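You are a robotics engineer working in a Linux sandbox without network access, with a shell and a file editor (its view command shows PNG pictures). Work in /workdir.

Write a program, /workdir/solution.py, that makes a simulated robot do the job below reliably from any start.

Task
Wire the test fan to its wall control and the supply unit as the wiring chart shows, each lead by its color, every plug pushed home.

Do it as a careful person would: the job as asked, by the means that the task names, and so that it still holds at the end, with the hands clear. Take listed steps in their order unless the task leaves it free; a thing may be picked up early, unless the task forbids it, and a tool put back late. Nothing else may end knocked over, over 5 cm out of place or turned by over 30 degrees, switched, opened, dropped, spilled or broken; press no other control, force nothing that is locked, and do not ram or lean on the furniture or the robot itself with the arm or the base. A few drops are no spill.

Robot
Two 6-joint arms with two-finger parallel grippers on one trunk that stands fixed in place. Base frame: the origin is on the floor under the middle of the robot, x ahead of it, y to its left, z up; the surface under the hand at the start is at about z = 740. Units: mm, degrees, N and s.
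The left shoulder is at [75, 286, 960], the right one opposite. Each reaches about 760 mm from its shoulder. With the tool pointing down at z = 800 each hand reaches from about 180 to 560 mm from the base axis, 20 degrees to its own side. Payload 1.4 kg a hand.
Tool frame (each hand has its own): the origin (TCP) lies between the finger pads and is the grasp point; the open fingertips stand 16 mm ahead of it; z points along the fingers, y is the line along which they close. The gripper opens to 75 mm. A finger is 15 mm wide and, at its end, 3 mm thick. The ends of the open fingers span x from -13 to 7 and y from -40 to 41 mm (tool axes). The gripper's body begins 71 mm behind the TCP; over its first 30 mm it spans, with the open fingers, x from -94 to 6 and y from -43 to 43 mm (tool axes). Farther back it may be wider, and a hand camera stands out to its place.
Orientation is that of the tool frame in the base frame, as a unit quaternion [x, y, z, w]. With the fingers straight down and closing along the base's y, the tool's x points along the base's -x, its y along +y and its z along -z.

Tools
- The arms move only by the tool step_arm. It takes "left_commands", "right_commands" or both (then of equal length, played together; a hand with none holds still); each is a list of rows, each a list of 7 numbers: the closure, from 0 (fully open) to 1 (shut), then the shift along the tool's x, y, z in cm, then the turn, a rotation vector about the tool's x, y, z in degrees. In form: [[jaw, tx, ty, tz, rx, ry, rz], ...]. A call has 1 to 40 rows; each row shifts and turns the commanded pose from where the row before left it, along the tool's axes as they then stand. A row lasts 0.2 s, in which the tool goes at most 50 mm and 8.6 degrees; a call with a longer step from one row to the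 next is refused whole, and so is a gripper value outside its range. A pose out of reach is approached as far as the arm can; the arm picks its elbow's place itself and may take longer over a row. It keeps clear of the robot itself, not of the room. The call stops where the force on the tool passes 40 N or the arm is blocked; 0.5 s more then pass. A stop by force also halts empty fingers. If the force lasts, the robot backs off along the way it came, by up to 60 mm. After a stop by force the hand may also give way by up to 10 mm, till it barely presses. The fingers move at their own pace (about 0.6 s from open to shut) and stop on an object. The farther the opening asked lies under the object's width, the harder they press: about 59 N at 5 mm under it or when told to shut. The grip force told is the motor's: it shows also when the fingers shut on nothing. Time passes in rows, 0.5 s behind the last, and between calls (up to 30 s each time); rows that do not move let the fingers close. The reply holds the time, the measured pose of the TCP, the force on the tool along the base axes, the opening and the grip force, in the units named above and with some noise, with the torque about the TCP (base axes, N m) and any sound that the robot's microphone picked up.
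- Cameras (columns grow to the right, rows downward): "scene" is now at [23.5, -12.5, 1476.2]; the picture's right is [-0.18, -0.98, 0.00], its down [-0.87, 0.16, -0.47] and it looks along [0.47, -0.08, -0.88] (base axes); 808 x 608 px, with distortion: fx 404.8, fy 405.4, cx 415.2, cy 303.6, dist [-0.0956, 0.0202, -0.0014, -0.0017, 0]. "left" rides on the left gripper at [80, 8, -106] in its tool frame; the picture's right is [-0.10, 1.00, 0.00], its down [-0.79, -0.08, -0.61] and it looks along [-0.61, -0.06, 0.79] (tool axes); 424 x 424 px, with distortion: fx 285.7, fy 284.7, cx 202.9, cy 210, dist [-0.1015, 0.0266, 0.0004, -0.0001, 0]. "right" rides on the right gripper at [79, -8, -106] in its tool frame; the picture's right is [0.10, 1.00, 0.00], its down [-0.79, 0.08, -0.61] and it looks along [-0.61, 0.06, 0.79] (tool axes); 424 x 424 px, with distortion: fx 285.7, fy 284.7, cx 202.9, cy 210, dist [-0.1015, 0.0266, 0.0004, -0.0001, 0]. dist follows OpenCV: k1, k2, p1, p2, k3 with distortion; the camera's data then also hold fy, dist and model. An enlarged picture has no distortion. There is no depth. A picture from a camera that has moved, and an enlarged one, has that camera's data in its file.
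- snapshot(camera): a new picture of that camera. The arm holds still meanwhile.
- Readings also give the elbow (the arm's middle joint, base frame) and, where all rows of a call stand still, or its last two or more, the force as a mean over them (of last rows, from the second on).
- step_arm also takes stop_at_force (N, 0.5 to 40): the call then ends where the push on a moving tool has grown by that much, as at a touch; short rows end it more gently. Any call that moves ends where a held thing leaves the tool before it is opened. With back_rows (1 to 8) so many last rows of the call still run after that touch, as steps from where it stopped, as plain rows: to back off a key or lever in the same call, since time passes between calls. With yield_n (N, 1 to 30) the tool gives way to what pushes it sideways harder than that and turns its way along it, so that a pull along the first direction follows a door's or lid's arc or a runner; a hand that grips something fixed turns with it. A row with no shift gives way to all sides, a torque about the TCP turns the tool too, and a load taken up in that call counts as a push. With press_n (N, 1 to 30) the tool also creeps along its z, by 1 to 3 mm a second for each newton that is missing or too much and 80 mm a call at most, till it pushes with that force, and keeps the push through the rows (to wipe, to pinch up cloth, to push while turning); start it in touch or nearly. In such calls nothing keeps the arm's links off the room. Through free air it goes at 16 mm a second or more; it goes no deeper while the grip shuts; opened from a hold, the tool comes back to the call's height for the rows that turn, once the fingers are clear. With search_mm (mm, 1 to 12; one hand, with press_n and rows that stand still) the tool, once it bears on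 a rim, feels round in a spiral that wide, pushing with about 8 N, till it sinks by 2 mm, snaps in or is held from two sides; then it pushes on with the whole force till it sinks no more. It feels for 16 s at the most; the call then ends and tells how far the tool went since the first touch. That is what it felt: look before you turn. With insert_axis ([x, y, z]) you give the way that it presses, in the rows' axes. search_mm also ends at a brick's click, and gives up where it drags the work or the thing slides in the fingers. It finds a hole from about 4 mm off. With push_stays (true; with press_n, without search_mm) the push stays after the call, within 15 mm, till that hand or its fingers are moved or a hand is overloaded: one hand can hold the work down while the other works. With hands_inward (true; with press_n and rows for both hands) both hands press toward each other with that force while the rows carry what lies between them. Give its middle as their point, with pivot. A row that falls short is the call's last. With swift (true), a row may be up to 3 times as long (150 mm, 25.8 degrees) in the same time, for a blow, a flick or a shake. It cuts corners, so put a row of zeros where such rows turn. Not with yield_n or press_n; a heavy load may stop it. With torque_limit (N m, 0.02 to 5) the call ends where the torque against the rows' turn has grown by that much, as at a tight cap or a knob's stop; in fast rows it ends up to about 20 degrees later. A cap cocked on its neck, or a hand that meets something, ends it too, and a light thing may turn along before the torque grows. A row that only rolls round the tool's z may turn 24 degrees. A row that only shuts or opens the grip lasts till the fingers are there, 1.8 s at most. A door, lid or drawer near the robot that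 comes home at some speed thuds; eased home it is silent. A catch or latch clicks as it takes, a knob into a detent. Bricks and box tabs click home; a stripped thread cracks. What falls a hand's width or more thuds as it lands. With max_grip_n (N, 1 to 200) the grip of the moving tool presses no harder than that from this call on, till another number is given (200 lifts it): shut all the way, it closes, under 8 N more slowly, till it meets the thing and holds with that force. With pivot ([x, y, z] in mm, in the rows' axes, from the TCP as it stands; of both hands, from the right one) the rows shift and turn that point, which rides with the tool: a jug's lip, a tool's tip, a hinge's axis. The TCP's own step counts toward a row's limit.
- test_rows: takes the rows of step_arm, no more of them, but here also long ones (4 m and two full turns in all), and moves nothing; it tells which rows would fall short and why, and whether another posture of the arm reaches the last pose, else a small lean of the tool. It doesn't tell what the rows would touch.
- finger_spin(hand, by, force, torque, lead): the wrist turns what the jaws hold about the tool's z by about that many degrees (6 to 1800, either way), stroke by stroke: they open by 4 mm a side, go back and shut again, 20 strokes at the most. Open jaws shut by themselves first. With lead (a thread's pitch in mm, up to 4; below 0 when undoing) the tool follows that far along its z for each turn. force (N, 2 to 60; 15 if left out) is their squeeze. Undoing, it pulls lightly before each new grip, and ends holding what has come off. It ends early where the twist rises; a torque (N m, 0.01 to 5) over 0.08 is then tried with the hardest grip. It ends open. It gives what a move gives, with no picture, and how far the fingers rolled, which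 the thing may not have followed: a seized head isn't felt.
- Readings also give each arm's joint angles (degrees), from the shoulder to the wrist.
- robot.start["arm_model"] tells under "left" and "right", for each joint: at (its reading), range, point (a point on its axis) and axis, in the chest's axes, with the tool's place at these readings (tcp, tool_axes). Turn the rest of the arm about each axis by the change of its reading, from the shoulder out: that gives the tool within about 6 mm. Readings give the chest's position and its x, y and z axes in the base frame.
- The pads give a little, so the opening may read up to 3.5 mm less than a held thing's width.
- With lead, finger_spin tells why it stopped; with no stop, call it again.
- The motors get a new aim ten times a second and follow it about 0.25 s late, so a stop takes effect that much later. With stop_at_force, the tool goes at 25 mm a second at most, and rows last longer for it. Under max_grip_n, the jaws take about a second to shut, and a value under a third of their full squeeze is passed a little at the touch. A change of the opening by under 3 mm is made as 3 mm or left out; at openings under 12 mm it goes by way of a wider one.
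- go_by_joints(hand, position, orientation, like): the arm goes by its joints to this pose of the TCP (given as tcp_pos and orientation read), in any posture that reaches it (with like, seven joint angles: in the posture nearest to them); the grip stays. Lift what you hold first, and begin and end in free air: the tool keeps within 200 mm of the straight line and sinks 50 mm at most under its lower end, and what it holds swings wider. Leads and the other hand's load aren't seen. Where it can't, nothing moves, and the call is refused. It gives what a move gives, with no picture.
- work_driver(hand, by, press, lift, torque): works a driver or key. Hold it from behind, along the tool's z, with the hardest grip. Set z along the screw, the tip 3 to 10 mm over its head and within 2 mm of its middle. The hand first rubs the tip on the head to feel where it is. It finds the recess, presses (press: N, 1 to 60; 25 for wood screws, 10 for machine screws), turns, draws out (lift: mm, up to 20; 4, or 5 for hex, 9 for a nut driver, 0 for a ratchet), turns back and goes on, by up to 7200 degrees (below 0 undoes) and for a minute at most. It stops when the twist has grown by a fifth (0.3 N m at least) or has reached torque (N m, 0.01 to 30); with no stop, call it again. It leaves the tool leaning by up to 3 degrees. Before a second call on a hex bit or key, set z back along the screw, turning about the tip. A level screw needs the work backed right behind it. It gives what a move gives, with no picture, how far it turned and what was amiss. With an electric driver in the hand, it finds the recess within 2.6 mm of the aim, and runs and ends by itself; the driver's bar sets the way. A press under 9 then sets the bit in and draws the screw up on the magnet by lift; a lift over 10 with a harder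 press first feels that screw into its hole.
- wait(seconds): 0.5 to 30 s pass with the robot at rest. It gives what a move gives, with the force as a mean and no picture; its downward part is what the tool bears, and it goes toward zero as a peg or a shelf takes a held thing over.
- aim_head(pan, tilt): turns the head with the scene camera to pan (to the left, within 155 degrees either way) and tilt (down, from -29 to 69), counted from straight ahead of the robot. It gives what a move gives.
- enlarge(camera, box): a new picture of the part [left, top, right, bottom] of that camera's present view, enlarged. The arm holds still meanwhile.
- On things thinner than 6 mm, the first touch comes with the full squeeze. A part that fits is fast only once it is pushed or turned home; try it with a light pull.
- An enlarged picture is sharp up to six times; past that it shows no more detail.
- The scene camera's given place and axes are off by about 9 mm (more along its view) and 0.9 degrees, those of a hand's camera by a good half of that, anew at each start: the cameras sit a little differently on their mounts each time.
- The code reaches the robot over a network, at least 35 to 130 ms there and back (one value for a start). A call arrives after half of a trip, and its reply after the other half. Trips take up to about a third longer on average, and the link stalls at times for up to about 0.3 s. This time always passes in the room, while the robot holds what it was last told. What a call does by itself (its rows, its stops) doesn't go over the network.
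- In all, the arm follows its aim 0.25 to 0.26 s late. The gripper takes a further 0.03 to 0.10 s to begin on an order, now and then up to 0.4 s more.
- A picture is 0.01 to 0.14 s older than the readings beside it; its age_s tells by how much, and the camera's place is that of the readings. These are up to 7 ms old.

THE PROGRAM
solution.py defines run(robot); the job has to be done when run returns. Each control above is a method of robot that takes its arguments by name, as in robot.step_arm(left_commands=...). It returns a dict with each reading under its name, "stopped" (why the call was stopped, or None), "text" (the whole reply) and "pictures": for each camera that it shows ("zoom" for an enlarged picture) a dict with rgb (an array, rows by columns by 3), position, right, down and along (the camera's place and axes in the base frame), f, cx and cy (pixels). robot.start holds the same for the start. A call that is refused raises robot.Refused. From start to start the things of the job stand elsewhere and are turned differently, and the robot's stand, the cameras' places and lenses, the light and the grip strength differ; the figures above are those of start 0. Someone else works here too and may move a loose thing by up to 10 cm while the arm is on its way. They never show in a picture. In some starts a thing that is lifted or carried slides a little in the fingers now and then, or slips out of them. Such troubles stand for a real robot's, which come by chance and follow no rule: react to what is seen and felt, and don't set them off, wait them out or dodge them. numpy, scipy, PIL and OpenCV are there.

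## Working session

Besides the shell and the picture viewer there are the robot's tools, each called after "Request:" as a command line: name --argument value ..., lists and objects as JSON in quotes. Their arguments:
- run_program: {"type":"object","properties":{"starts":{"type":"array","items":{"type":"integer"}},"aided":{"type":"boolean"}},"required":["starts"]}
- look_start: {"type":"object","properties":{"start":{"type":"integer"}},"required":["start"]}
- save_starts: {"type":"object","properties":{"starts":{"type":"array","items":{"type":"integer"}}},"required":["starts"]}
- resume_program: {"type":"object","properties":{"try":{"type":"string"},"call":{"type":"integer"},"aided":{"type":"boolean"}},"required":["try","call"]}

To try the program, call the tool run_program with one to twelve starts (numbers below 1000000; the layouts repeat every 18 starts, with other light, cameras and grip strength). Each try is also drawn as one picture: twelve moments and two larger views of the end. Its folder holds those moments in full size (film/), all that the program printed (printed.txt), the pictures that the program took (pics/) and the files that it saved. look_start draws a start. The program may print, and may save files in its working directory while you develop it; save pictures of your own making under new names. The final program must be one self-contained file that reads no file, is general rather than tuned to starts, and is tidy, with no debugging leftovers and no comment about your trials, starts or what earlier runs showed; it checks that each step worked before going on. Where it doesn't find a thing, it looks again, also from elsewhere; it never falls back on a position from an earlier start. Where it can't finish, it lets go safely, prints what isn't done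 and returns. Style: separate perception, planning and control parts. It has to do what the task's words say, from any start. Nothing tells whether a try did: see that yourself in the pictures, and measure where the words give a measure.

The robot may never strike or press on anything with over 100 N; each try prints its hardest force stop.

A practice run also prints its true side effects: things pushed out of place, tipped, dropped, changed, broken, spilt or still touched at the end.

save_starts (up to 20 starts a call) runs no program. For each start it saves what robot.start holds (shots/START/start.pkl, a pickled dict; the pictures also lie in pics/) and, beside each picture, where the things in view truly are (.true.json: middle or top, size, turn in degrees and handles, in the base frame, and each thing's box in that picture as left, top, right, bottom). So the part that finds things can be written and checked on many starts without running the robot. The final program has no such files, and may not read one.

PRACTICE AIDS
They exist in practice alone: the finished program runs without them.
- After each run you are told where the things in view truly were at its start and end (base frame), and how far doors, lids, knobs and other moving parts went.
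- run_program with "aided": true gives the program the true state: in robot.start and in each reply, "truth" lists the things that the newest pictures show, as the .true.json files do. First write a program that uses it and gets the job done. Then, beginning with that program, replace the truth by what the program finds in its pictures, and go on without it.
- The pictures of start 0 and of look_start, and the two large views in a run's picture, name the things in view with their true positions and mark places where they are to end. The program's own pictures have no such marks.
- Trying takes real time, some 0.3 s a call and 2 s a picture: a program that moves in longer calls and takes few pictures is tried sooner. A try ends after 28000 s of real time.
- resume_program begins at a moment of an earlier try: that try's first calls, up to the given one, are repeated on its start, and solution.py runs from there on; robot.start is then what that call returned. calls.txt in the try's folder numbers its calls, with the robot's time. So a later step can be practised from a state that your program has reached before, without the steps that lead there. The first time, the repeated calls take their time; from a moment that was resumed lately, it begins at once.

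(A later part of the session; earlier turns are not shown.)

```bash
cd /workdir && cat src/p3_things.py src/p4_leads.py
```

```text
def fitted_bench(sockets, fit):
    """The pose that turns coordinates of the assumed bench frame into those of the real one."""
    return inverse(nudge(fit.values[:6], SOCKETS[sockets].mean(0)))


def rings_seen(fit):
    """For each socket of a ring fit, the share of its rim that was found."""
    return fit.found.reshape(-1, len(RING_WAYS)).mean(1)


def sockets_around(socket):
    return np.flatnonzero(length(SOCKETS - SOCKETS[socket]) < 105)


def find_sockets(view, free, reach):
    """From a whole picture of a hand camera, the correction of its pose; None if unsure."""
    sockets = np.flatnonzero(view.contains(view.project(SOCKETS), -25))
    if len(sockets) < 2:
        return None
    changes = grid(np.linspace(-0.5, 0.5, 7) * reach, [0], [0], np.linspace(-0.15, 0.15, 7) * reach, [0],
                   np.linspace(-0.1, 0.1, 3) * reach).reshape(-1, 6)
    spread = np.repeat((0.5, 0.15), 3) * reach
    fit = fit_rings(view, sockets, free, search_rings(view, sockets, free, reach, changes), spread)
    return fitted_bench(sockets, fit) if np.sum(rings_seen(fit) > 0.4) >= 2 and fit.support > 0.5 else None


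def track_sockets(view, free, sockets):
    """The small correction of a hand camera's pose that these sockets' rings ask for; None if unsure."""
    start = search_rings(view, sockets, free, 9, np.outer((0, -3, 3), np.eye(6)[0]))
    fit = fit_rings(view, sockets, free, start, [2, 4, 4, 0.5, 0.3, 0.3])
    return fitted_bench(sockets, fit) if rings_seen(fit).sum() > 0.7 and fit.support > 0.5 else None


def guess_benches(view, count=3):
    """Likely poses of the bench in the base frame, from the supply unit's yellow label."""
    cell = 4.0
    places = grid(np.arange(0, 1100, cell), np.arange(-800, 800, cell), [BENCH_TOP + UNIT_HEIGHT])[:, :, 0]
    pixels = view.project(places)
    red, green, blue = np.moveaxis(sampled(blurred(view.log, 1.0), pixels), -1, 0)
    yellow = np.minimum(red, green) - blue
    offsets = grid(np.arange(-18, 19), np.arange(-18, 19), [0])[:, :, 0] * cell
    yaws, scores = np.arange(-90, 90, 3), []
    for yaw in yaws:
        deep, wide, _ = np.moveaxis(moved(turn(-Z * yaw), offsets), -1, 0)
        in_deep, in_wide = np.abs(deep) < LABEL_SIZE[1] / 2, np.abs(wide) < LABEL_SIZE[0] / 2
        parts = [in_deep & in_wide]
        parts += [in_wide & (np.abs(side * deep - LABEL_SIZE[1] / 2 - 6) < 5) for side in (1, -1)]
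        parts += [in_deep & (np.abs(side * wide - LABEL_SIZE[0] / 2 - 7) < 6) for side in (1, -1)]
        inside, *rims = [cv2.filter2D(yellow, -1, np.float32(part / part.sum())) for part in parts]
        scores.append(inside - (np.max(rims, 0) + np.mean(rims, 0)) / 2)
    best, guesses = np.max(scores, 0) * view.contains(pixels), []
    for _ in range(count):
        at = np.unravel_index(best.argmax(), best.shape)
        yaw = yaws[np.argmax([score[at] for score in scores])]
        yaw += 180 * (abs(wrapped(yaw - heading(places[at]))) > 90)
        guesses.append(level_pose(places[at], yaw) @ shift(-LABEL_CENTRE))
        best[length(places - places[at]) < 80] = 0
    return guesses


def confirm_bench(view):
    """The correction of a guessed bench frame, from a close view of its sockets; None if they don't show."""
    sockets, middle = np.arange(len(SOCKETS)), SOCKETS.mean(0)
    sight, free = unit(middle - view.pose[:3, 3]), view.beside([])
    changes = [np.r_[moved(nudge(np.r_[sight * farther, 0, 0, yaw], LABEL_CENTRE), middle) - middle, 0, 0, yaw]
               for yaw in np.arange(-5, 5.1, 0.5) for farther in (-10, 0, 10)]
    fit = fit_rings(view, sockets, free, search_rings(view, sockets, free, 18, changes), [20, 20, 10, 0.7, 0.7, 5])
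    return fitted_bench(sockets, fit) if np.sum(rings_seen(fit) > 0.7) >= 8 else None


# ---------------------------------------- fingers -------------------------------------

# Cross-sections of a finger in the heel frame: z, how far it reaches along -x, its thickness.
FINGER_SECTIONS = np.array([(0, 10.5, 2.9), (-13, 28, 5.1), (-27.5, 40, 7.55), (-45, 62, 14.8),
                            (-67, 75, 24), (-85, 75, 27)])


def fit_camera_mount(view, opening):
    """The hand camera's pose in the heel frame, from the fingers' outline; None if unsure."""
    nominal = view.pose
    corners = np.array([(0, 0.3, 0)] + [(0, thick, z) for z, _, thick in FINGER_SECTIONS[[0, 2, 4]]])
    shares = (np.linspace(0.3, 0.7, 8), np.linspace(0.1, 0.9, 16), np.linspace(0.08, 0.9, 24))
    points = np.concatenate([a + np.outer(s, b - a) for a, b, s in zip(corners, corners[1:], shares)])
    tangents = np.repeat(unit(np.diff(corners, axis=0)), [len(s) for s in shares], 0)
    points, tangents, outward = (np.concatenate([a, a * (1, -1, 1)])
                                 for a in (points + Y * opening / 2, tangents, np.cross(X, tangents)))
    grey = blurred(view.log.mean(2), 1.0)
    offsets = grid(np.arange(-15, 16), np.arange(-15, 16), np.arange(-20, 21, 2)).reshape(-1, 3) @ nominal[:3, :3].T
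    pixels = view.project(points[::2] - offsets[:, None])
    across = image_normals(view, points, tangents, outward)[1][::2] * 1.2 * view.pixels_per_mm(np.zeros(3))
    contrast = np.clip(sampled(grey, pixels + across) - sampled(grey, pixels - across), -0.3, 0.5)
    start = offsets[np.argmax((contrast * view.contains(pixels)).sum(1))]

    def outline(values):
        view.pose = nudge(values) @ nominal
        pixels, normals = image_normals(view, points, tangents, outward)
        return pixels, normals, view.contains(pixels)

    fit = fit_outline(view.even(1.0).mean(2), outline, np.r_[start, 0, 0, 0], 0,
                      [8, 8, 8, 0.5, 0.5, 0.8], [6, 4, 3, 2, 2], 0.03)
    return nudge(fit.values) @ nominal if fit.support > 0.7 else None


def beside_fingers(view, heel, opening, margin=0.7):
    """A mask of a hand camera's picture that is 0 on the gripper and 1 elsewhere."""
    solids = [box_corners((-45, 0, -92), (45, 45, 10))]
    for side, pair in product((1, -1), zip(FINGER_SECTIONS, FINGER_SECTIONS[1:])):
        solids.append([(x, side * (opening / 2 + y), z + margin) for z, reach, thick in pair
                       for x in (0, -reach) for y in (-margin, thick + margin)])
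    return view.beside(moved(heel, solid) for solid in solids)


# ---------------------------------------- plugs and cords -----------------------------

HUES = {"red": unit([2, -1, -1]), "green": unit([-1.3, 1.8, -0.5]), "blue": unit([-1, -0.15, 1.15])}


def ramp(values, low, high):
    return np.clip((values - low) / (high - low), 0, 1).astype(np.float32)


def bare_bench(view):
    """A mask that is 1 where the view shows the bench top, clear of the units."""
    columns, rows = (np.arange(2, size, 4) for size in view.size)
    ground, eye = view.at_height(grid(columns, rows), 0), view.pose[:3, 3]
    x, y, _ = ground.T
    bare = (x > BENCH_FRONT + 4) & (x < UNIT_DEPTH) & (y > BENCH_RIGHT + 4) & (y < BENCH_LEFT - 4)
    for centre, half in FIXTURES:
        low, high = ((centre + side * (half + 1.5) - eye) / (ground - eye + 1e-9) for side in (-1, 1))
        bare &= np.maximum(np.minimum(low, high).max(1), 0) > np.maximum(low, high).min(1)
    return cv2.resize(np.float32(bare).reshape(len(columns), -1).T, tuple(view.size))


def disc(diameter):
    return cv2.getStructuringElement(cv2.MORPH_ELLIPSE, (int(diameter) // 2 * 2 + 1,) * 2)


def tints(rgb, on_bench, pixels_per_mm):
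    """For each lead's colour, how much each pixel looks like it, judged against the grey bench."""
    smooth = blurred(rgb.astype(np.float32), max(0.6, 0.35 * pixels_per_mm))
    grey, chroma = np.log(smooth.mean(2) + 12), np.log(smooth + 12)
    ground = cv2.resize(grey, None, fx=0.8 / pixels_per_mm, fy=0.8 / pixels_per_mm, interpolation=cv2.INTER_AREA)
    ground = cv2.morphologyEx(cv2.morphologyEx(ground, cv2.MORPH_CLOSE, disc(21)), cv2.MORPH_OPEN, disc(21))
    light = grey - cv2.resize(ground, grey.shape[::-1])
    chroma -= chroma.mean(2, keepdims=True)
    chroma -= np.median(chroma[on_bench | ~on_bench.any()], 0)
    strength = length(chroma) + 1e-6
    result = {colour: ramp(strength, 0.17, 0.38) * ramp(chroma @ hue / strength, 0.7, 0.88)
              for colour, hue in HUES.items()}
    plain = ramp(strength, 0.34, 0.2)
    result["white"] = plain * ramp(light, 0.03, 0.2)
    shadows = cv2.dilate(ramp(np.max(list(result.values()), 0), 0.6, 1), disc(7 * pixels_per_mm))
    dark = plain * ramp(light + 0.35 * shadows, -0.3, -0.7)
    result["black"] = cv2.morphologyEx(dark, cv2.MORPH_CLOSE, disc(4.5 * pixels_per_mm))  # across its gloss
    return result


def plug_scores(view, tint, middles, yaws):
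    """How well level plugs with these body middles and headings cover the tinted pixels."""
    axes, sight = level_way(yaws), unit(middles - view.pose[:3, 3])
    across = np.cross(axes, sight)
    overhang = np.abs(np.sum(axes * sight, 1)) / length(across) * BODY_RADIUS

    def mean(alongs, acrosses, beyond=0.0):
        along, aside = grid(alongs, acrosses).reshape(-1, 2).T
        points = (middles[:, None] + (along + beyond * overhang[:, None])[..., None] * axes[:, None]
                  + aside[:, None] * unit(across)[:, None])
        return sampled(tint, view.project(points)).mean(1)

    half = BODY_LENGTH / 2
    stripes = [mean(np.linspace(2 - half, half - 2, 5), [aside]) for aside in (-3.6, 0, 3.6)]
    body = (np.mean(stripes, 0) + np.minimum(stripes[0], stripes[2])) / 2
    sleeve = mean((-half - 4, -half - 8, -half - 13, -half - 18), (-0.8, 0.8))
    beside = mean(np.linspace(-half - 10, half, 5), (-8, 8))
    ahead = mean((half + 2, half + 5), (-4, 4), beyond=0.8)
    return 0.7 * body + 0.3 * sleeve - 0.45 * beside - 0.3 * ahead


def search_plug(view, tint, middle, reach, step, yaws):
    """The best level plug with its body's middle within reach of a place: (score, pose)."""
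    span = np.arange(-reach, reach + 0.1, step)
    tries = grid(span, span, [0], yaws).reshape(-1, 4)
    scores = plug_scores(view, tint, middle + tries[:, :3], tries[:, 3])
    best = tries[scores.argmax()]
    return scores.max(), level_pose(middle + best[:3], best[3]) @ shift(X * BODY_LENGTH / 2)


def body_middle(plug):
    return moved(plug, -X * BODY_LENGTH / 2)


PLUG_FLANKS = np.array([(x, BODY_RADIUS) for x in np.linspace(1.5 - BODY_LENGTH, -1.5, 12)]
                       + [(-BODY_LENGTH - SLEEVE_LENGTH * s, np.interp(s, (0, 1), SLEEVE_RADII))
                          for s in (0.35, 0.6, 0.85)]
                       + [(x, PIN_RADIUS) for x in (3, 6, 9, 11.5)])
PLUG_PIVOT = -X * BODY_LENGTH * 0.75
PLUG_RIM = np.radians(np.arange(-175, 180, 10))
FRONT_RIM = slice(2 * len(PLUG_FLANKS), 2 * len(PLUG_FLANKS) + len(PLUG_RIM))


def plug_outline(view, plug):
    """The flanks, the front rim and the rear rim of a plug: pixels, normals, whether they show."""
    eye = moved(inverse(plug), view.pose[:3, 3])
    near, distance = unit(eye * (0, 1, 1)), max(length(eye[1:]), 2 * BODY_RADIUS)
    xs = np.r_[np.tile(PLUG_FLANKS[:, 0], 2), np.repeat((0, -BODY_LENGTH), len(PLUG_RIM))]
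    radii = np.r_[np.tile(PLUG_FLANKS[:, 1], 2), np.full(2 * len(PLUG_RIM), BODY_RADIUS)]
    grazing = np.arccos(PLUG_FLANKS[:, 1] / distance)
    angles = np.r_[grazing, -grazing, PLUG_RIM, PLUG_RIM]
    ways = np.outer(np.cos(angles), near) + np.outer(np.sin(angles), np.cross(X, near))
    points = np.outer(xs, X) + radii[:, None] * ways
    on_rim = np.arange(len(xs)) >= FRONT_RIM.start
    end_in_view = np.where(xs == 0, eye[0] > 0, eye[0] < -BODY_LENGTH)
    rim_shows = (np.cos(angles) > BODY_RADIUS / distance) | (end_in_view & (np.abs(np.sin(angles)) > 0.65))
    to_body = (np.clip(xs, -BODY_LENGTH, 0) - xs) / (eye[0] - xs + 1e-9)
    behind_body = (to_body > 0) & (length((points + to_body[:, None] * (eye - points))[:, 1:]) < BODY_RADIUS + 0.5)
    tangents = np.where(on_rim[:, None], np.cross(X, ways), X)
    pixels, normals = image_normals(view, moved(plug, points), tangents @ plug[:3, :3].T, ways @ plug[:3, :3].T)
    return pixels, normals, np.where(on_rim, rim_shows, ~behind_body) & view.contains(pixels)


def changed_plug(plug, change):
    """A plug's pose after a change of its x, y, z, pitch and yaw."""
    return plug @ nudge(np.r_[change[:3], 0, change[3:]], PLUG_PIVOT)


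def fit_plug(view, plug, spread, free=None, start=np.zeros(5), reaches=(2.0, 1.4, 1.0, 0.7, 0.6)):
    """Refine a plug's pose on its outline; spread is that of x, y, z, pitch and yaw in its frame."""
    scale = view.pixels_per_mm(plug[:3, 3])

    def outline(values):
        pixels, normals, shows = plug_outline(view, changed_plug(plug, values))
        return pixels, normals, shows if free is None else shows & (sampled(free, pixels) > 0.99)

    fit = fit_outline(view.even(max(0.7, 0.18 * scale)), outline, start, 0, spread,
                      [max(2.0, mm * scale) for mm in reaches], 0.015)
    return changed_plug(plug, fit.values), fit


def plug_solid(plug, margin=0.5):
    """Points whose hull covers a plug's body and sleeve."""
    rings = ((0, BODY_RADIUS), (-BODY_LENGTH, BODY_RADIUS), (-BODY_LENGTH - SLEEVE_LENGTH, SLEEVE_RADII[1]))
    return moved(plug, np.concatenate([X * x + RING_WAYS * (radius + margin) for x, radius in rings]))


def edge_scores(view, free, plug, changes, width=2.5, flanks=True):
    """How well the picture's edges follow a plug's outline after each of these small changes."""
    pixels, normals, shows = plug_outline(view, plug)
    slopes = np.array([plug_outline(view, changed_plug(plug, change))[0] - pixels for change in np.eye(5)])
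    shows[:FRONT_RIM.start] &= flanks
    places = (pixels[shows] + np.tensordot(changes, slopes[:, shows], 1)).astype(np.float32)
    image = view.vivid(width / 2)
    across, along = (length(sampled(image, places + way) - sampled(image, places - way))
                     for way in (width * normals[shows], width * normals[shows, ::-1] * (1, -1)))
    return np.sum(((across - along) / (across + along + 0.1) - 0.15) * sampled(free, places), 1)


def sight_plug(view, free, colour, expected, reach, swing):
    """A lying plug near its expected pose, as a hand camera sees it; None if it isn't there.

    Its distance is judged from its size, so its height shows the error of the hand's own.
    """
    middle = body_middle(expected)
    tint = tints(view.rgb, (free * bare_bench(view)) > 0.5, view.pixels_per_mm(middle))[colour] * free
    yaws = heading(expected[:3, 0]) + np.arange(-swing, swing + 1, 4)
    score, plug = search_plug(view, tint, middle, reach, 2.0, yaws)
    for spans, counts, width in (((22, 3, 0, 6, 0.16), (23, 7, 1, 5, 9), 4), ((3, 1, 6, 2, 0.06), (7, 5, 7, 5, 7), 2.5)):
        x, y, pitch, yaw, farther = grid(*map(np.linspace, np.negative(spans), spans, counts)).reshape(-1, 5).T
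        shifts = np.outer(x, X) + np.outer(y, Y) + np.outer(farther, PLUG_PIVOT - moved(inverse(plug), view.pose[:3, 3]))
        changes = np.column_stack([shifts, pitch, yaw])
        height = moved(plug, PLUG_PIVOT + shifts)[:, 2] - BODY_RADIUS
        plug = changed_plug(plug, changes[np.argmax(edge_scores(view, free, plug, changes, width)
                                                    - (height / 10) ** 2 - (pitch / 4) ** 2)])
    plug, fit = fit_plug(view, plug, [4, 2, 2, 2, 3], free, reaches=(0.8, 0.6, 0.5, 0.5))
    return plug if score > 0.3 and fit.support > 0.55 else None


def fit_plug_in_hand(view, free, nominal, sideways):
    """The plug between the fingers, up to so far sideways of its nominal pose; None if unsure.

    The camera looks almost along the plug, so the plug's distance is judged mostly from its
    height over the fingertips, which both had on the bench.
    """
    changes = grid(np.arange(-12, 12.1, 0.6), np.arange(-sideways, sideways + 0.1, 0.4), [0],
                   np.arange(-9, 9.1, 0.6), [0]).reshape(-1, 5)
    scores = edge_scores(view, free, nominal, changes, flanks=sideways > 1)
    start = changes[np.argmax(scores - 0.5 * (changes[:, 0] / 5) ** 2 - 0.5 * (changes[:, 3] / 3) ** 2)]
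    plug, fit = fit_plug(view, nominal, [6, sideways, 0.5, 6, 1 + sideways], free, start, (0.8, 0.6, 0.4, 0.4))
    eye, middle = moved(inverse(nominal), [view.pose[:3, 3], moved(plug, PLUG_PIVOT)])
    slide = 0.8 * (eye - middle) * (-0.3 - middle[2]) / (eye[2] - middle[2])
    return shift(nominal[:3, :3] @ slide) @ plug if fit.support > 0.4 else None


MAP_SCALE = 1.5  # pixels a millimetre


def top_view(views):
    """One view straight down on the bench, put together from views taken from one place."""
    eye = views[0].pose[:3, 3]
    places = grid(np.arange(UNIT_DEPTH + 40, BENCH_FRONT - 30, -1 / MAP_SCALE),
                  np.arange(BENCH_LEFT + 30, BENCH_RIGHT - 10, -1 / MAP_SCALE), [0])[:, :, 0]
    total, weights = 0, 1e-6
    for view in views:
        pixels = view.project(places)
        weight = np.clip(np.minimum(pixels, view.size - 1 - pixels).min(-1, keepdims=True), 0, 60)
        total, weights = total + weight * sampled(view.rgb, pixels), weights + weight
    cy, cx, _ = (places[0, 0] - eye) * MAP_SCALE
    return View(dict(rgb=np.uint8(np.rint(total / weights)), f=MAP_SCALE * eye[2], cx=cx, cy=cy,
                     position=eye, right=-Y, down=-X, along=-Z))


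@dataclass
class Lead:
    """A lead as it lies: its cord, and at each end the plug (None if unseen) or the socket it sits in."""
    colour: str
    cord: np.ndarray
    plugs: tuple = (None, None)
    sockets: tuple = (None, None)

    @property
    def loose(self):
        return [end for end in (0, 1) if self.sockets[end] is None]

    @property
    def marks(self):
        """Points all over what of it lies on the bench."""
        body = grid(np.arange(-1, -BODY_LENGTH, -CORD_STEP), (-3.5, 3.5), [0]).reshape(-1, 3)
        return np.concatenate([self.cord] + [moved(plug, body) for plug in self.plugs if plug is not None])


def arc_lengths(path):
    return np.r_[0, np.cumsum(length(np.diff(path, axis=0)))]


def evened(path):
    """A smooth path along a ragged one, with its points CORD_STEP apart."""
    path = ndimage.gaussian_filter1d(path, 3, axis=0, mode="nearest")
    arcs = arc_lengths(path)
    return np.column_stack([np.interp(np.arange(0, arcs[-1] + 1e-6, CORD_STEP), arcs, axis) for axis in path.T])


class LeadFinder:
    """Finds the plugs and the cord of one lead in a top view, by the lead's tint.

    Where the bench doesn't show, the cord may go on unseen.
    """
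    CELL = 2.0

    def __init__(self, view, colour, tint, bench_shows):
        self.view, self.colour, self.tint = view, colour, tint
        pixels = grid(*(np.arange(0, size, self.CELL * MAP_SCALE) for size in view.size))
        self.places = view.at_height(pixels, CORD_RADIUS)
        self.cover = sampled(blurred(tint, 1.2 * MAP_SCALE), pixels).ravel()
        toll = 0.08 - 0.06 * self.cover + ramp(self.cover, 0.4, 0.15) * (0.25 + 0.75 * sampled(bench_shows, pixels).ravel())
        cells = np.arange(len(toll)).reshape(pixels.shape[:2])
        pairs = [(cells[1:], cells[:-1]), (cells[:, 1:], cells[:, :-1]),
                 (cells[1:, 1:], cells[:-1, :-1]), (cells[1:, :-1], cells[:-1, 1:])]
        first, second = (np.concatenate([part.ravel() for part in side]) for side in zip(*pairs))
        weights = (toll[first] + toll[second]) / 2 * length(self.places[first] - self.places[second])
        self.graph = sparse.csr_matrix((weights, (first, second)), shape=(len(toll),) * 2)

    def cell(self, place):
        return length(self.places - place).argmin()

    @cached_property
    def plugs(self):
        """(worth, cell of the tail, pose) of what has a plug's tint and outline, each way round."""
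        view, thickness, plugs = self.view, blurred(self.tint, 4 * MAP_SCALE), []
        changes = grid(np.arange(-9, 9.1), np.arange(-4.5, 4.6, 0.75), [0], [0], np.arange(-9, 10, 3)).reshape(-1, 5)
        everywhere = view.beside([])
        while len(plugs) < 40 and thickness.max() > 0.3:
            pixel = cv2.minMaxLoc(thickness)[3]
            cv2.circle(thickness, pixel, int(16 * MAP_SCALE), 0, -1)
            middle = view.at_height(pixel, BODY_RADIUS)[0]
            _, rough = search_plug(view, self.tint, middle, 10, 2.5, np.arange(0, 360, 10))
            for flip in (0, 180):
                yaws = heading(rough[:3, 0]) + flip + np.arange(-8, 9, 4)
                score, plug = search_plug(view, self.tint, body_middle(rough), 4, 1, yaws)
                edges = edge_scores(view, everywhere, plug, changes, 1.5)
                plugs.append((200 * score + 6 * edges.max() - 160, changed_plug(plug, changes[edges.argmax()])))
        return [(worth, self.cell(moved(plug, PLUG_TAIL)), plug) for worth, plug in plugs if worth > 0]

    def follow(self, first, last=None):
        """Follow the cord from a cell to another or else to its far end: (worth, cord, the plug there)."""
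        tolls, before = dijkstra(self.graph, directed=False, indices=first, return_predecessors=True)
        before[first] = first
        worth, cell, plug = self.far_end(tolls, before) if last is None else (0, last, None)
        cells = [cell]
        while cells[-1] != first:
            cells.append(before[cells[-1]])
        return worth, evened(self.places[cells[::-1]]), plug

    def far_end(self, tolls, before):
        """Of all ways from one cell, the end of that which is most like the whole cord: (worth, cell, plug)."""
        arcs, jump = length(self.places - self.places[before]), before
        for doubling in range(11):
            arcs, jump = arcs + arcs[jump], jump[jump]
            if doubling == 2:
                ways = unit(self.places - self.places[jump])
        worths = np.minimum(arcs, 2 * CORD_LENGTHS[self.colour] + 30 - arcs) - 3 * tolls
        ends = [(worths[cell] + worth, cell, plug) for worth, cell, plug in self.plugs
                if ways[cell] @ plug[:3, 0] > 0.3 and arcs[cell] > 60]
        return max(ends + [(worths.max(), worths.argmax(), None)], key=lambda end: end[0])

    def find(self, sockets):
        """The lead, which sits in these sockets; None if it doesn't show."""
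        tails = [self.cell(self.view.at_height(self.view.project(SOCKETS[socket] + PLUG_TAIL), CORD_RADIUS))
                 for socket in sockets]
        if tails:
            _, cord, plug = self.follow(*tails)
            return Lead(self.colour, cord, (None, plug), (*sockets, None)[:2]) if len(cord) > 15 else None
        seeds = [cell for _, cell, _ in sorted(self.plugs, key=lambda plug: -plug[0])[:3]] or [self.cover.argmax()]
        _, cord, _ = max(map(self.follow, seeds), key=lambda way: way[0])
        _, cord, first = self.follow(self.cell(cord[-1]))
        _, cord, last = self.follow(self.cell(cord[-1]))
        return Lead(self.colour, cord, (first, last)) if len(cord) > 30 else None


def find_leads(view, unhidden, filled):
    """The leads in a top view; filled gives the colour in each socket that holds a plug."""
    bare = bare_bench(view) * unhidden * view.rgb.any(2)
    shades, leads = tints(view.rgb, bare > 0.5, MAP_SCALE), []
    for colour in COLOURS:
        others = np.max([shades[other] for other in COLOURS if other != colour], 0)
        finder = LeadFinder(view, colour, shades[colour] * bare, bare * (1 - others))
        leads.append(finder.find([socket for socket in filled if filled[socket] == colour]))
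    return [lead for lead in leads if lead is not None]


def sight_leads(view, free, leads, colour, spot, reach):
    """By what way the leads around a spot lie off their mapped places, as a hand camera sees them.

    None if the lead of this colour isn't there.
    """
    shades = tints(view.rgb, (free * bare_bench(view)) > 0.5, view.pixels_per_mm(spot))
    span = np.linspace(-reach, reach, 41)
    ways, covers = grid(span, span, [0]).reshape(-1, 3), {}
    for lead in leads:
        weights = np.exp(-0.5 * (length(lead.marks - spot) / (reach + 5)) ** 2)
        pixels = view.project(lead.marks + ways[:, None])
        shows = view.contains(pixels) * sampled(free, pixels)
        shade = blurred(shades[lead.colour], 1.2 * view.pixels_per_mm(spot))
        covers[lead.colour] = (shows * (sampled(shade, pixels) - 0.3)) @ weights * CORD_STEP / (2.5 * (reach + 5))
    best = np.argmax(covers[colour] + sum(covers.values()) - 0.2 * (length(ways) / reach) ** 2)
    return ways[best] if covers[colour][best] > 0.05 else None
```

```bash
cd /workdir && cat src/p5_kinematics.py src/p6_planner.py
```

```text
# ======================================================================================
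# Planning
# ======================================================================================

FINGERS_DOWN = pose_of(0, np.diag([-1.0, 1.0, -1.0]))


def grasp(radius, opening, tilt=0.0, roll=0.0):
    """The heel's pose in the frame of a lying plug or cord, with the lower fingertip on the bench."""
    depth = (radius - (opening / 2 + FINGER_SECTIONS[0, 2]) * abs(np.sin(np.radians(roll)))) / np.cos(np.radians(roll))
    return turn(X * roll) @ shift(-Z * depth) @ turn(-Y * tilt) @ FINGERS_DOWN


PLUG_OPENING, CORD_OPENING, RELEASE_OPENING = 24.0, 17.0, 19.0
# To plug in, the hand leans back from the pin far enough to keep its fingers and body off the units.
PLUG_GRASP = shift(-X * 24.0) @ grasp(BODY_RADIUS, PLUG_OPENING, tilt=40.0)
HOVER = shift((-10, 0, 55))
STAND_OFF = shift((-45, 0, 45))
OFF_PLUG = inverse(PLUG_GRASP) @ shift((-12, 0, 18)) @ PLUG_GRASP  # in the heel frame
PARKED = np.array([0.0, -32, 105, 32, 90, 0])


def seat(socket, roll):
    """The pose of a plug that is home in this socket, rolled about its pin."""
    return shift(SOCKETS[socket]) @ turn(X * roll)


class Kinematics:
    """One arm's joints for poses of its heel in the base frame, from the robot's own model."""
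    STIFFNESS = np.radians([80e3, 80e3, 80e3, 10e3, 10e3, 10e3])  # N mm a degree
    GREATEST_LEAD = 26.5  # a joint much farther behind its command counts as blocked
    STRAIGHTEST_ELBOW = 28.0

    def __init__(self, start, hand):
        model, used = start["arm_model"][hand], [0, 1, 3, 4, 5, 6]
        chest = Z * start["chest position"][2]
        self.limits, self.home = np.array(model["range"])[used], np.array(model["at"])[used]
        self.limits[2, 0] = self.STRAIGHTEST_ELBOW
        self.points, self.axes = np.array(model["point"])[used] + chest, unit(model["axis"])[used]
        axes = Rotation.from_matrix(np.transpose(model["tool_axes"])).as_matrix()
        self.heel = pose_of(model["tcp"] + chest, axes) @ shift(HEEL)
        square = np.array([0.0, 0, 90, 90, 90, 0])
        (self.heel, self.points, self.axes), self.home = self.chain(square), square
        wrist = np.r_[self.points[5, :2], self.points[4, 2]]
        self.wrist, self.drop = moved(inverse(self.heel), wrist), self.points[3, 2] - wrist[2]
        self.upper_arm, self.forearm = np.diff(self.points[1:4, ::2], axis=0)

    def chain(self, joints):
        """The heel's pose, and a point and the axis of each joint, at these joint angles."""
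        pose, points, axes = np.eye(4), [], []
        for point, axis, angle in zip(self.points, self.axes, joints - self.home):
            points.append(moved(pose, point))
            axes.append(pose[:3, :3] @ axis)
            pose = pose @ nudge(np.r_[0, 0, 0, axis * angle], point)
        return pose @ self.heel, np.array(points), np.array(axes)

    def slopes(self, joints):
        """The heel's shift and turn (rows) for a degree of each joint (columns)."""
        heel, points, axes = self.chain(joints)
        return np.hstack([np.radians(np.cross(axes, heel[:3, 3] - points)), axes]).T

    def joints(self, heels):
        """The joint angles for one pose or many; out of reach, the elbow is past its limit."""
        x, y, z = np.moveaxis(heels[..., :3, :3] @ self.wrist + heels[..., :3, 3], -1, 0)
        x, y = x - self.points[0, 0], y - self.points[0, 1]
        swing = np.arctan2(y, x)
        ahead, left, up = np.moveaxis(heels[..., :3, :3] @ FINGERS_DOWN[:3, :3], (-2, -1), (0, 1))
        ahead, left = np.cos(swing) * ahead + np.sin(swing) * left, np.cos(swing) * left - np.sin(swing) * ahead
        pitch, roll = np.arctan2(ahead[2], up[2]), np.arctan2(left[0], left[1])
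        side = -np.arcsin(np.clip(left[2], -1, 1))
        out = np.hypot(x, y) - self.points[1, 0] + self.points[0, 0] + self.drop * np.sin(pitch)
        rise = z - self.points[1, 2] + self.drop * np.cos(pitch)
        upper, fore = length(self.upper_arm), length(self.forearm)
        bend = np.arccos(np.clip((out ** 2 + rise ** 2 - upper ** 2 - fore ** 2) / (2 * upper * fore), -1, 1))
        shoulder = np.arctan2(out, rise) - np.arctan2(fore * np.sin(bend), upper + fore * np.cos(bend))
        elbow = bend - np.arctan2(*self.forearm) + np.pi / 2 - np.maximum(np.hypot(out, rise) - upper - fore, 0) / 100
        return np.degrees(np.stack([swing * self.axes[0, 2], shoulder, elbow, np.pi + pitch - shoulder - elbow,
                                    np.pi / 2 + side * self.axes[4, 0], roll * self.axes[5, 2]], -1))

    def lead(self, heel, force, point):
        """How far the soft joints' commands must lead for this point of the heel frame to push with the force."""
        slopes = self.slopes(self.joints(heel))
        return (np.degrees(force @ slopes[:3]) + np.cross(heel[:3, :3] @ point, force) @ slopes[3:]) / self.STIFFNESS

    def pushing(self, heel, force, point):
        """The command that holds this pose while its point pushes with the force, or as hard as the joints may."""
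        lead = self.lead(heel, force, point)
        return self.chain(self.joints(heel) + lead / max(1, np.abs(lead).max() / self.GREATEST_LEAD))[0]

    def leeway(self, joints):
        """How many degrees the joints keep from the nearest of their limits."""
        return np.minimum(joints - self.limits[:, 0], self.limits[:, 1] - joints).min(-1)


class Calibration:
    """Where an arm's heel truly is in the bench frame: its reading, with learnt corrections.

    The corrections are an offset for each joint and a shift of the whole arm. A steady part is
    kept from sighting to sighting; a passing part, from play and flex, is found anew each time.
    """
    STEADY = np.diag(np.r_[1.2, 1.2, 1.2, 2.5, 2.5, 2.5, 11, 10, 4] ** 2)
    PASSING = np.diag(np.r_[0.15, 0.2, 0.2, 0.4, 0.4, 0.4, 0.5, 0.5, 0.5] ** 2)

    def __init__(self, kinematics):
        self.kinematics, self.base = kinematics, np.eye(4)
        self.steady, self.passing, self.doubt = np.zeros(9), np.zeros(9), self.STEADY.copy()

    def offset(self, reading, corrections):
        joints = self.kinematics.joints(reading)
        chain = self.kinematics.chain
        return shift(corrections[6:]) @ chain(joints + corrections[:6])[0] @ inverse(chain(joints)[0])

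    def true_pose(self, reading):
        return self.base @ self.offset(reading, self.steady + self.passing) @ reading

    def reading_for(self, pose):
        reading = wanted = inverse(self.base) @ pose
        for _ in range(3):
            reading = inverse(self.offset(reading, self.steady + self.passing)) @ wanted
        return reading

    def joints_for(self, poses):
        return self.kinematics.joints(shift(-self.steady[6:]) @ inverse(self.base) @ poses) - self.steady[:6]

    def pose_at(self, joints):
        return self.base @ shift(self.steady[6:]) @ self.kinematics.chain(joints + self.steady[:6])[0]

    def joint_path(self, start, end):
        """Poses after start, up to end, along which every joint turns evenly."""
        first, last = self.joints_for(start), self.joints_for(end)
        count = int(max(np.abs(last - first).max() / 5, length(turn_of(inverse(start) @ end)) / 6)) + 2
        return [self.pose_at(joints) for joints in np.linspace(first, last, count)[1:-1]] + [end]

    def learn(self, reading, pose, spread, lasting=True):
        """Take in a sighting of the heel; spread is that of its shift and turn along the bench's axes."""
        expected = self.base @ self.offset(reading, self.steady) @ reading
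        miss = np.r_[pose[:3, 3] - expected[:3, 3], turn_of(pose @ inverse(expected))]
        slopes = np.hstack([self.kinematics.slopes(self.kinematics.joints(reading) + self.steady[:6]), np.eye(6, 3)])
        slopes = np.kron(np.eye(2), self.base[:3, :3]) @ slopes
        doubt = self.doubt * lasting
        gain = slopes.T @ np.linalg.inv(slopes @ (doubt + self.PASSING) @ slopes.T + np.diag(np.square(spread)))
        self.steady += doubt @ gain @ miss
        self.passing = self.PASSING @ gain @ miss
        self.doubt -= doubt @ gain @ slopes @ doubt


def hand_outline(opening):
    """Points on the outside of the fingers, the gripper's body, the camera and the wrist, in the heel frame."""
    heights = np.linspace(0, 85, 9)
    reaches, thicknesses = (np.interp(heights, -FINGER_SECTIONS[:, 0], sizes) for sizes in FINGER_SECTIONS.T[1:])
    fingers = [(-share * reach, side * (opening / 2 + thick), -height) for height, reach, thick
               in zip(heights, reaches, thicknesses) for share in (0, 0.5, 1) for side in (1, -1)]
    return np.concatenate([fingers, grid((-100, -50, 0), (-43, 0, 43), (-87, -117)).reshape(-1, 3),
                           box_corners((78, 0, -126), (16, 22, 16)), box_corners((-50, 0, -200), (40, 40, 55))])


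class Room:
    """What the hands keep clear of: the units, plugs in their sockets, the chart, the wall and the robot's plate."""
    SPARE_ANGLE = 7.0

    def __init__(self, base, filled):
        plugs = [(SOCKETS[socket] - X * 25, (25, BODY_RADIUS, BODY_RADIUS)) for socket in filled]
        self.base, self.boxes = base, np.array([*FIXTURES, CHART_SPACE, WALL_SPACE, *plugs])

    def clearance(self, heels, opening):
        """The room that the hand has to spare at these poses; the farther from the fingertips, the more it needs."""
        outline = hand_outline(opening)
        points = np.float32(outline @ np.swapaxes(heels[..., :3, :3], -1, -2) + heels[..., None, :3, 3])
        gaps = (np.abs(moved(inverse(self.base), points) - ROBOT_PLATE[0]) - ROBOT_PLATE[1]).max(-1)
        x, y, z = np.moveaxis(points, -1, 0)
        for (cx, cy, cz), (hx, hy, hz) in self.boxes:
            gaps = np.minimum(gaps, np.maximum(np.maximum(abs(x - cx) - hx, abs(y - cy) - hy), abs(z - cz) - hz))
        return (gaps - 2 - 0.05 * length(outline)).min(-1)

    def shortfall(self, arm, heels, opening):
        """How far these poses are from being both in the arm's reach and clear, in degrees and mm; 0 if they are."""
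        heels = np.asarray(heels)
        return over(self.SPARE_ANGLE, arm.kinematics.leeway(arm.joints_for(heels))) + over(-self.clearance(heels, opening))

    def route(self, arm, start, end, carrying=False):
        """Poses that lead from start to end as freely as may be, and their worst shortfall.

        A carried lead is taken along a straight line, or else close to one.
        """
        routes = []
        for lift in (0, 60):
            first, last = shift(Z * lift) @ start, shift(Z * lift) @ end
            for straight in (carrying, not carrying):
                middle = straight_path(first, last, 20, 6) if straight else arm.joint_path(first, last)
                poses = [first, *middle, end] if lift else middle
                places = np.array(poses)[:, :3, 3]
                detour = np.max(length(places - first[:3, 3]) + length(places - last[:3, 3])) - length((last - first)[:3, 3])
                jumps = np.abs(np.diff(arm.joints_for(np.array([start, *poses])), axis=0)).max()
                worst = self.shortfall(arm, poses, PLUG_OPENING).max() + over(jumps, 25) + carrying * over(detour, 60 + lift)
                routes.append((poses, worst))
                if worst == 0:
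                    return routes[-1]
        return min(routes, key=lambda route: route[1])

    def outlooks(self, arm):
        """Poses from which the arm's camera sees the sockets, spread over its reach; the first sees the most."""
        places = grid([0], np.arange(-10, -461, -25), [SOCKET_HEIGHT]).reshape(-1, 3)
        views = []
        for yaw, wanted_y in ((0, -210), (-25, 0), (25, -470)):
            poses = level_pose(places, np.full(len(places), yaw)) @ shift((-65 - abs(yaw) / 2, 0, 70)) @ PLUG_GRASP
            poses = poses[self.shortfall(arm, poses, FULL_OPENING) == 0]
            views += sorted(poses, key=lambda pose: abs(pose[1, 3] - wanted_y))[:1]
        return views


@dataclass
class PlugIn:
    """Take a lying plug and push it into its socket."""
    hand: str
    colour: str
    plug: np.ndarray
    socket: int
    roll: float

    @property
    def stations(self):
        taken, home = self.plug @ PLUG_GRASP, seat(self.socket, self.roll) @ PLUG_GRASP
        return [(HOVER @ taken, taken), (STAND_OFF @ home, home)]


@dataclass
class PushHome:
    """Take hold of a plug that stands out of its socket by a gap, and push it home."""
    hand: str
    colour: str
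    gap: float
    socket: int
    roll: float

    @property
    def stations(self):
        home = seat(self.socket, self.roll) @ PLUG_GRASP
        return [(STAND_OFF @ home, home)]


@dataclass
class Relay:
    """Take a lead by its cord or a plug and lay that part down elsewhere, to get at its plugs."""
    hand: str
    colour: str
    taken: np.ndarray
    laid: np.ndarray
    opening: float

    @property
    def stations(self):
        return [(HOVER @ pose, pose) for pose in (self.taken, self.laid)]


class Chain:
    """A lead as a chain of links that drag on the bench and resist bending; its end links are the plugs."""
    LINK, LIFTED, STIFFNESS, STEPS = 24.0, 150.0, 250.0 ** 2, 8

    def __init__(self, lead):
        cord, unseen = lead.cord, [end for end in lead.loose if lead.plugs[end] is None]
        hidden = over(CORD_LENGTHS[lead.colour], arc_lengths(cord)[-1]) / max(len(unseen), 1)
        ways = [unit(part[0] - part[5]) if plug is None else plug[:3, 0] for part, plug in zip((cord, cord[::-1]), lead.plugs)]
        cord = np.array([cord[0] + (0 in unseen) * hidden * ways[0], *cord, cord[-1] + (1 in unseen) * hidden * ways[1]])
        arcs = arc_lengths(cord)
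        nodes = np.column_stack([np.interp(np.linspace(0, arcs[-1], int(arcs[-1] / self.LINK) + 2), arcs, axis) for axis in cord.T])
        self.nodes = np.array([nodes[0] - PLUG_TAIL[0] * ways[0], *nodes, nodes[-1] - PLUG_TAIL[0] * ways[1]])
        self.drags = [2 if socket is None else 300 for socket in lead.sockets]

    def middle(self, link):
        return self.nodes[link:link + 2].mean(0)

    @staticmethod
    def plug(nodes, end):
        front, tail = (nodes[..., -1, :], nodes[..., -2, :]) if end else (nodes[..., 0, :], nodes[..., 1, :])
        return level_pose(front * (1, 1, 0) + Z * BODY_RADIUS, heading(front - tail))

    def trailing(self, nodes, drag, ways, yaws):
        """How nodes that trail from a hold, with this drag on their plug, lie from it after each way and turn.

        In each small step they slide and bend as little as they can. Places are complex numbers here.
        """
        places, step = np.tile(nodes @ (1, 1j, 0), (len(ways), 1)), (ways @ (1, 1j, 0))[:, None] / self.STEPS
        spin, joints = 1j * np.radians(yaws)[:, None] / self.STEPS, len(nodes) - 1
        drags = np.minimum(arc_lengths(nodes) / self.LIFTED, 1) ** 2
        drags[-2:] *= drag
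        for _ in range(self.STEPS):
            swings = 1j * (places[:, :, None] - places[:, None, :-1]) * np.tri(len(nodes), joints, -1)
            weighted = np.swapaxes(swings.conj(), 1, 2) * drags
            bends = np.linalg.solve((weighted @ swings).real + self.STIFFNESS * np.eye(joints),
                                    -(weighted @ (step + spin * places)[..., None]).real)[..., 0]
            links = np.diff(places) * np.exp(1j * np.cumsum(bends, 1))
            places = np.cumsum(np.hstack([places[:, :1], links]), 1) * np.exp(spin)
        return np.stack([places.real, places.imag, 0 * places.real], -1)

    def dragged(self, link, ways, yaws):
        """The nodes after a link has been moved by each of these ways and turns."""
        nodes = self.nodes - self.middle(link)
        first, last = (self.trailing(part, drag, ways, yaws) for part, drag in zip((nodes[link::-1], nodes[link + 1:]), self.drags))
        return np.hstack([first[:, ::-1], last]) + self.middle(link) + ways[:, None]


class Planner:
    """Chooses the next action from how the leads lie. Costs are in rough millimetres of trouble."""
    WANTED_PUSH, RELAY_COST = 30.0, 50.0
    LATER = 0.4  # the weight of an end that will be dragged about before its turn comes
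    TURN_KEPT = 0.8  # the share of a turn that a cord doesn't spring back from
    DOUBTS = np.array([nudge(np.r_[0, aside, 0, 0, 0, yaw], PLUG_TAIL) for aside, yaw in ((6, 12), (-6, -12))])

    def __init__(self, room, arms, wiring, leads, gaps, tried):
        self.room, self.arms, self.wiring = room, arms, wiring
        self.leads, self.gaps, self.tried = leads, gaps, tried
        self.best_rolls = {}

    def rolls(self, hand, socket):
        """(cost, roll), best first, for pushing at a socket; rolled, the soft wrist joints share the load."""
        if (hand, socket) not in self.best_rolls:
            arm, options = self.arms[hand], []
            room = Room(self.room.base, set(self.gaps) - {socket})
            for roll in range(-60, 61, 10):
                home = seat(socket, roll) @ PLUG_GRASP
                lead = arm.kinematics.lead(arm.reading_for(home), arm.base[0, :3], inverse(PLUG_GRASP)[:3, 3])
                push = min(self.WANTED_PUSH, Kinematics.GREATEST_LEAD / np.abs(lead).max())
                poses = np.array([shift(-X * 9) @ home, shift(-X * 36) @ home, STAND_OFF @ home])
                leeway = arm.kinematics.leeway(np.array([*arm.joints_for(poses), arm.joints_for(home) + push * lead])).min()
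                if leeway > Room.SPARE_ANGLE and room.clearance(poses, RELEASE_OPENING).min() > 0:
                    cost = 3 * (self.WANTED_PUSH - push) + abs(roll) / 6 + over(20, leeway) / 2
                    options.append((cost + 15 * self.tried[hand, socket, np.sign(roll)], roll))
            self.best_rolls[hand, socket] = sorted(options)
        return self.best_rolls[hand, socket]

    def crowding(self, colour, poses, opening, xs):
        """How closely other leads lie to where the fingers come down beside these level poses."""
        others = [lead.marks * (1, 1, 0) for lead in self.leads if lead.colour != colour]
        spots = grid(xs, (-opening / 2 - 1, 0, opening / 2 + 1), [0]).reshape(-1, 3)
        spots = (spots @ np.swapaxes(poses[..., :3, :3], -1, -2) + poses[..., None, :3, 3]) * (1, 1, 0)
        return 4 * over(9, cKDTree(np.concatenate(others + [[Z * 1e3]])).query(spots)[0].min(-1))

    def plug_crowding(self, colour, plugs):
        return self.crowding(colour, plugs, PLUG_OPENING, (-28, -21, -14)) + self.crowding(colour, plugs, 0, (-7, 0, 7)) / 3

    def taking_shortfall(self, hand, plugs):
        heels = plugs @ PLUG_GRASP
        arm = self.arms[hand]
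        return np.maximum(self.room.shortfall(arm, heels, PLUG_OPENING) + over(BENCH_FRONT + 10, heels[..., 0, 3])
                          + over(heels[..., 1, 3], BENCH_LEFT - 25),
                          over(Room.SPARE_ANGLE, arm.kinematics.leeway(arm.joints_for(HOVER @ heels))))

    def pairings(self, lead, chain):
        """(cost, {end: socket}) of the ways to give a lead's loose ends their sockets; crossing it over costs."""
        free = [socket for socket, colour in enumerate(self.wiring) if colour == lead.colour and socket not in self.gaps]
        ends = sorted(lead.loose, key=lambda end: -chain.nodes[-end, 1])
        crossing = length(SOCKETS[free[0]] - SOCKETS[free[-1]]) ** 2 / 400
        return [(0, dict(zip(ends, free))), (crossing, dict(zip(ends, free[::-1])))][:len(free)]

    def awkwardness(self, lead, nodes, end, socket):
        """The cost of bringing an end into a socket, were the lead to lie about in each of these ways."""
        plugs = Chain.plug(nodes, end)[:, None] @ self.DOUBTS
        costs = []
        for hand in self.arms:
            shortfall = self.taking_shortfall(hand, plugs)
            costs.append((60 * (shortfall > 0) + 2 * shortfall).mean(1) + (self.rolls(hand, socket) + [(1e3,)])[0][0])
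        return np.min(costs, 0) + self.plug_crowding(lead.colour, plugs).mean(1)

    def plug_ins(self, lead, chain):
        """(cost, action) for each way to plug in an end of this lead as it lies, and so to drag the other."""
        for crossing, pairs in self.pairings(lead, chain):
            for end, socket in pairs.items():
                plug, link = lead.plugs[end], end * (len(chain.nodes) - 2)
                if plug is None:
                    continue
                way = (SOCKETS[socket] + PLUG_TAIL / 2 - chain.middle(link)) * (1, 1, 0)
                nodes = chain.dragged(link, way[None], -heading(plug[None, :3, 0]))
                cost = crossing + self.plug_crowding(lead.colour, plug) + length(way) / 40 + 30 * self.tried[PlugIn, socket]
                if len(pairs) == 2:
                    cost += self.LATER * self.awkwardness(lead, nodes, 1 - end, pairs[1 - end])[0] + self.mess(lead, nodes)[0]
                for hand in self.arms:
                    if self.taking_shortfall(hand, plug) == 0:
                        yield from ((cost + more, PlugIn(hand, lead.colour, plug, socket, roll))
                                    for more, roll in self.rolls(hand, socket)[:2])

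    def holds(self, lead, chain):
        """(cost, link, hand, heel, opening) of the best hold of each hand on each link that shows."""
        links, seen = np.diff(chain.nodes, axis=0), cKDTree(lead.cord)
        for link, way in enumerate(links):
            away = {0: link, 1: len(links) - 1 - link}
            end = min(lead.loose, key=away.get)
            distance, nearest = seen.query(chain.nodes[link] + way / 2)
            if away[end] == 0 and lead.plugs[end] is not None:
                spot, radius, opening, rolls = body_middle(lead.plugs[end]), BODY_RADIUS, PLUG_OPENING, range(-24, 25, 8)
            elif distance < CORD_STEP and (away[1 - end] > 4 or len(lead.loose) == 2):
                spot, radius, opening, rolls = lead.cord[nearest], CORD_RADIUS, CORD_OPENING, range(-12, 13, 6)
            else:
                continue
            frame = level_pose(spot, heading(way))
            leans = list(product((0, 180), (0, 15, 30), rolls))
            heels = np.array([frame @ turn(Z * flip) @ shift(-X * 5) @ grasp(radius, opening, tilt, roll)
                              for flip, tilt, roll in leans])
            cost = self.crowding(lead.colour, frame, opening, (-8, 0, 8)) + 2 * away[end] + 5 * (away[end] > 0)
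            for hand, arm in self.arms.items():
                shortfalls = self.room.shortfall(arm, [heels, HOVER @ heels], opening).max(0)
                costs = cost + 1e3 * (shortfalls > 0) + [(tilt + 2 * abs(roll)) / (2 + radius) for _, tilt, roll in leans]
                costs += over(35, arm.kinematics.leeway(arm.joints_for(heels))) / 3
                if costs.min() < 1e3:
                    yield costs.min(), link, hand, heels[costs.argmin()], opening

    def mess(self, lead, nodes):
        """The cost of a lead's loose plugs lying near an edge or the units, and of its cord lying over other plugs."""
        x, y, _ = np.moveaxis(nodes[:, [node for end in lead.loose for node in ((0, 1, 3), (-1, -2, -4))[end]]], -1, 0)
        cost = 2 * (over(BENCH_FRONT + 25, x) + over(y, BENCH_LEFT - 20) + over(BENCH_RIGHT + 50, y) + over(x, -10) / 2).max(1)
        for plug in (plug for other in self.leads if other is not lead for plug in other.plugs if plug is not None):
            cost += over(22, length(nodes - body_middle(plug)).min(1))
        return cost

    def relays(self, lead, chain):
        """(cost, action) for the best ways to lay a lead so that a plug of it is easier to take."""
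        moves = grid(np.arange(-125, 126, 25), np.arange(-160, 161, 40), [0], np.arange(-125, 126, 25)).reshape(-1, 4)
        holds = sorted(self.holds(lead, chain), key=lambda hold: hold[0])
        halves = [[hold for hold in holds if (2 * hold[1] < len(chain.nodes) - 1) == half][:4] for half in (True, False)]
        for cost, link, hand, heel, opening in halves[0] + halves[1]:
            pivot = chain.middle(link)
            laid = level_pose(pivot + moves[:, :3], moves[:, 3]) @ shift(-pivot) @ heel
            usable = (laid[:, 0, 3] > BENCH_FRONT + 25) & (length(moves) > 45)
            if lead.sockets[0] is not None:
                usable &= length(laid[:, :3, 3] - chain.nodes[1]) < max(link * Chain.LINK - 70, length(pivot - chain.nodes[1]))
            usable[usable] = self.room.shortfall(self.arms[hand], [laid[usable], HOVER @ laid[usable]], opening + 10).max(0) == 0
            if usable.any():
                ways, yaws = moves[usable, :3], moves[usable, 3]
                nodes, afters = chain.dragged(link, ways, yaws * self.TURN_KEPT), []
                for crossing, pairs in self.pairings(lead, chain):
                    ends = [self.awkwardness(lead, nodes, end, socket) for end, socket in pairs.items()]
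                    afters.append(crossing + self.LATER * np.sum(ends, 0) + (1 - self.LATER) * np.min(ends, 0))
                bends = [np.diff(heading(np.diff(shape, axis=-2))) for shape in (nodes, chain.nodes)]
                costs = cost + np.min(afters, 0) + self.mess(lead, nodes) + length(ways) / 12 + length(wrapped(bends[0] - bends[1])) / 2
                yield from ((costs[k], Relay(hand, lead.colour, heel, laid[usable][k], opening)) for k in np.argsort(costs)[:2])

    def actions(self):
        """All sensible actions, best first.

        The short leads go in before the long ones, whose cords would lie across their plugs;
        a lead that has given trouble waits for a while.
        """
        for socket, gap in self.gaps.items():
            options = sorted((cost, hand, roll) for hand in self.arms for cost, roll in self.rolls(hand, socket)[:2] if gap)
            if self.tried[PushHome, socket] < 4:
                yield from (PushHome(hand, self.wiring[socket], gap, socket, roll) for _, hand, roll in options)
        for lead in sorted(self.leads, key=lambda lead: COLOURS.index(lead.colour) + over(self.tried[lead.colour], 5)):
            if lead.loose:
                chain, detour = Chain(lead), self.RELAY_COST + 10 * self.tried[Relay, lead.colour]
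                options = list(self.plug_ins(lead, chain))
                if all(cost > detour for cost, _ in options):
                    options += [(cost + detour, relay) for cost, relay in self.relays(lead, chain)]
                yield from (action for _, action in sorted(options, key=lambda option: option[0])[:10])

    def whole_route(self, action):
        """The hand's poses all through an action, from where it is parked; None if there is no clear way."""
        arm = self.arms[action.hand]
        poses = [arm.pose_at(PARKED)]
        for number, (above, there) in enumerate(action.stations):
            way, worst = self.room.route(arm, poses[-1], above, carrying=number > 0)
            if worst > 3:
                return None
            poses += [*way, there, above]
        return poses
```

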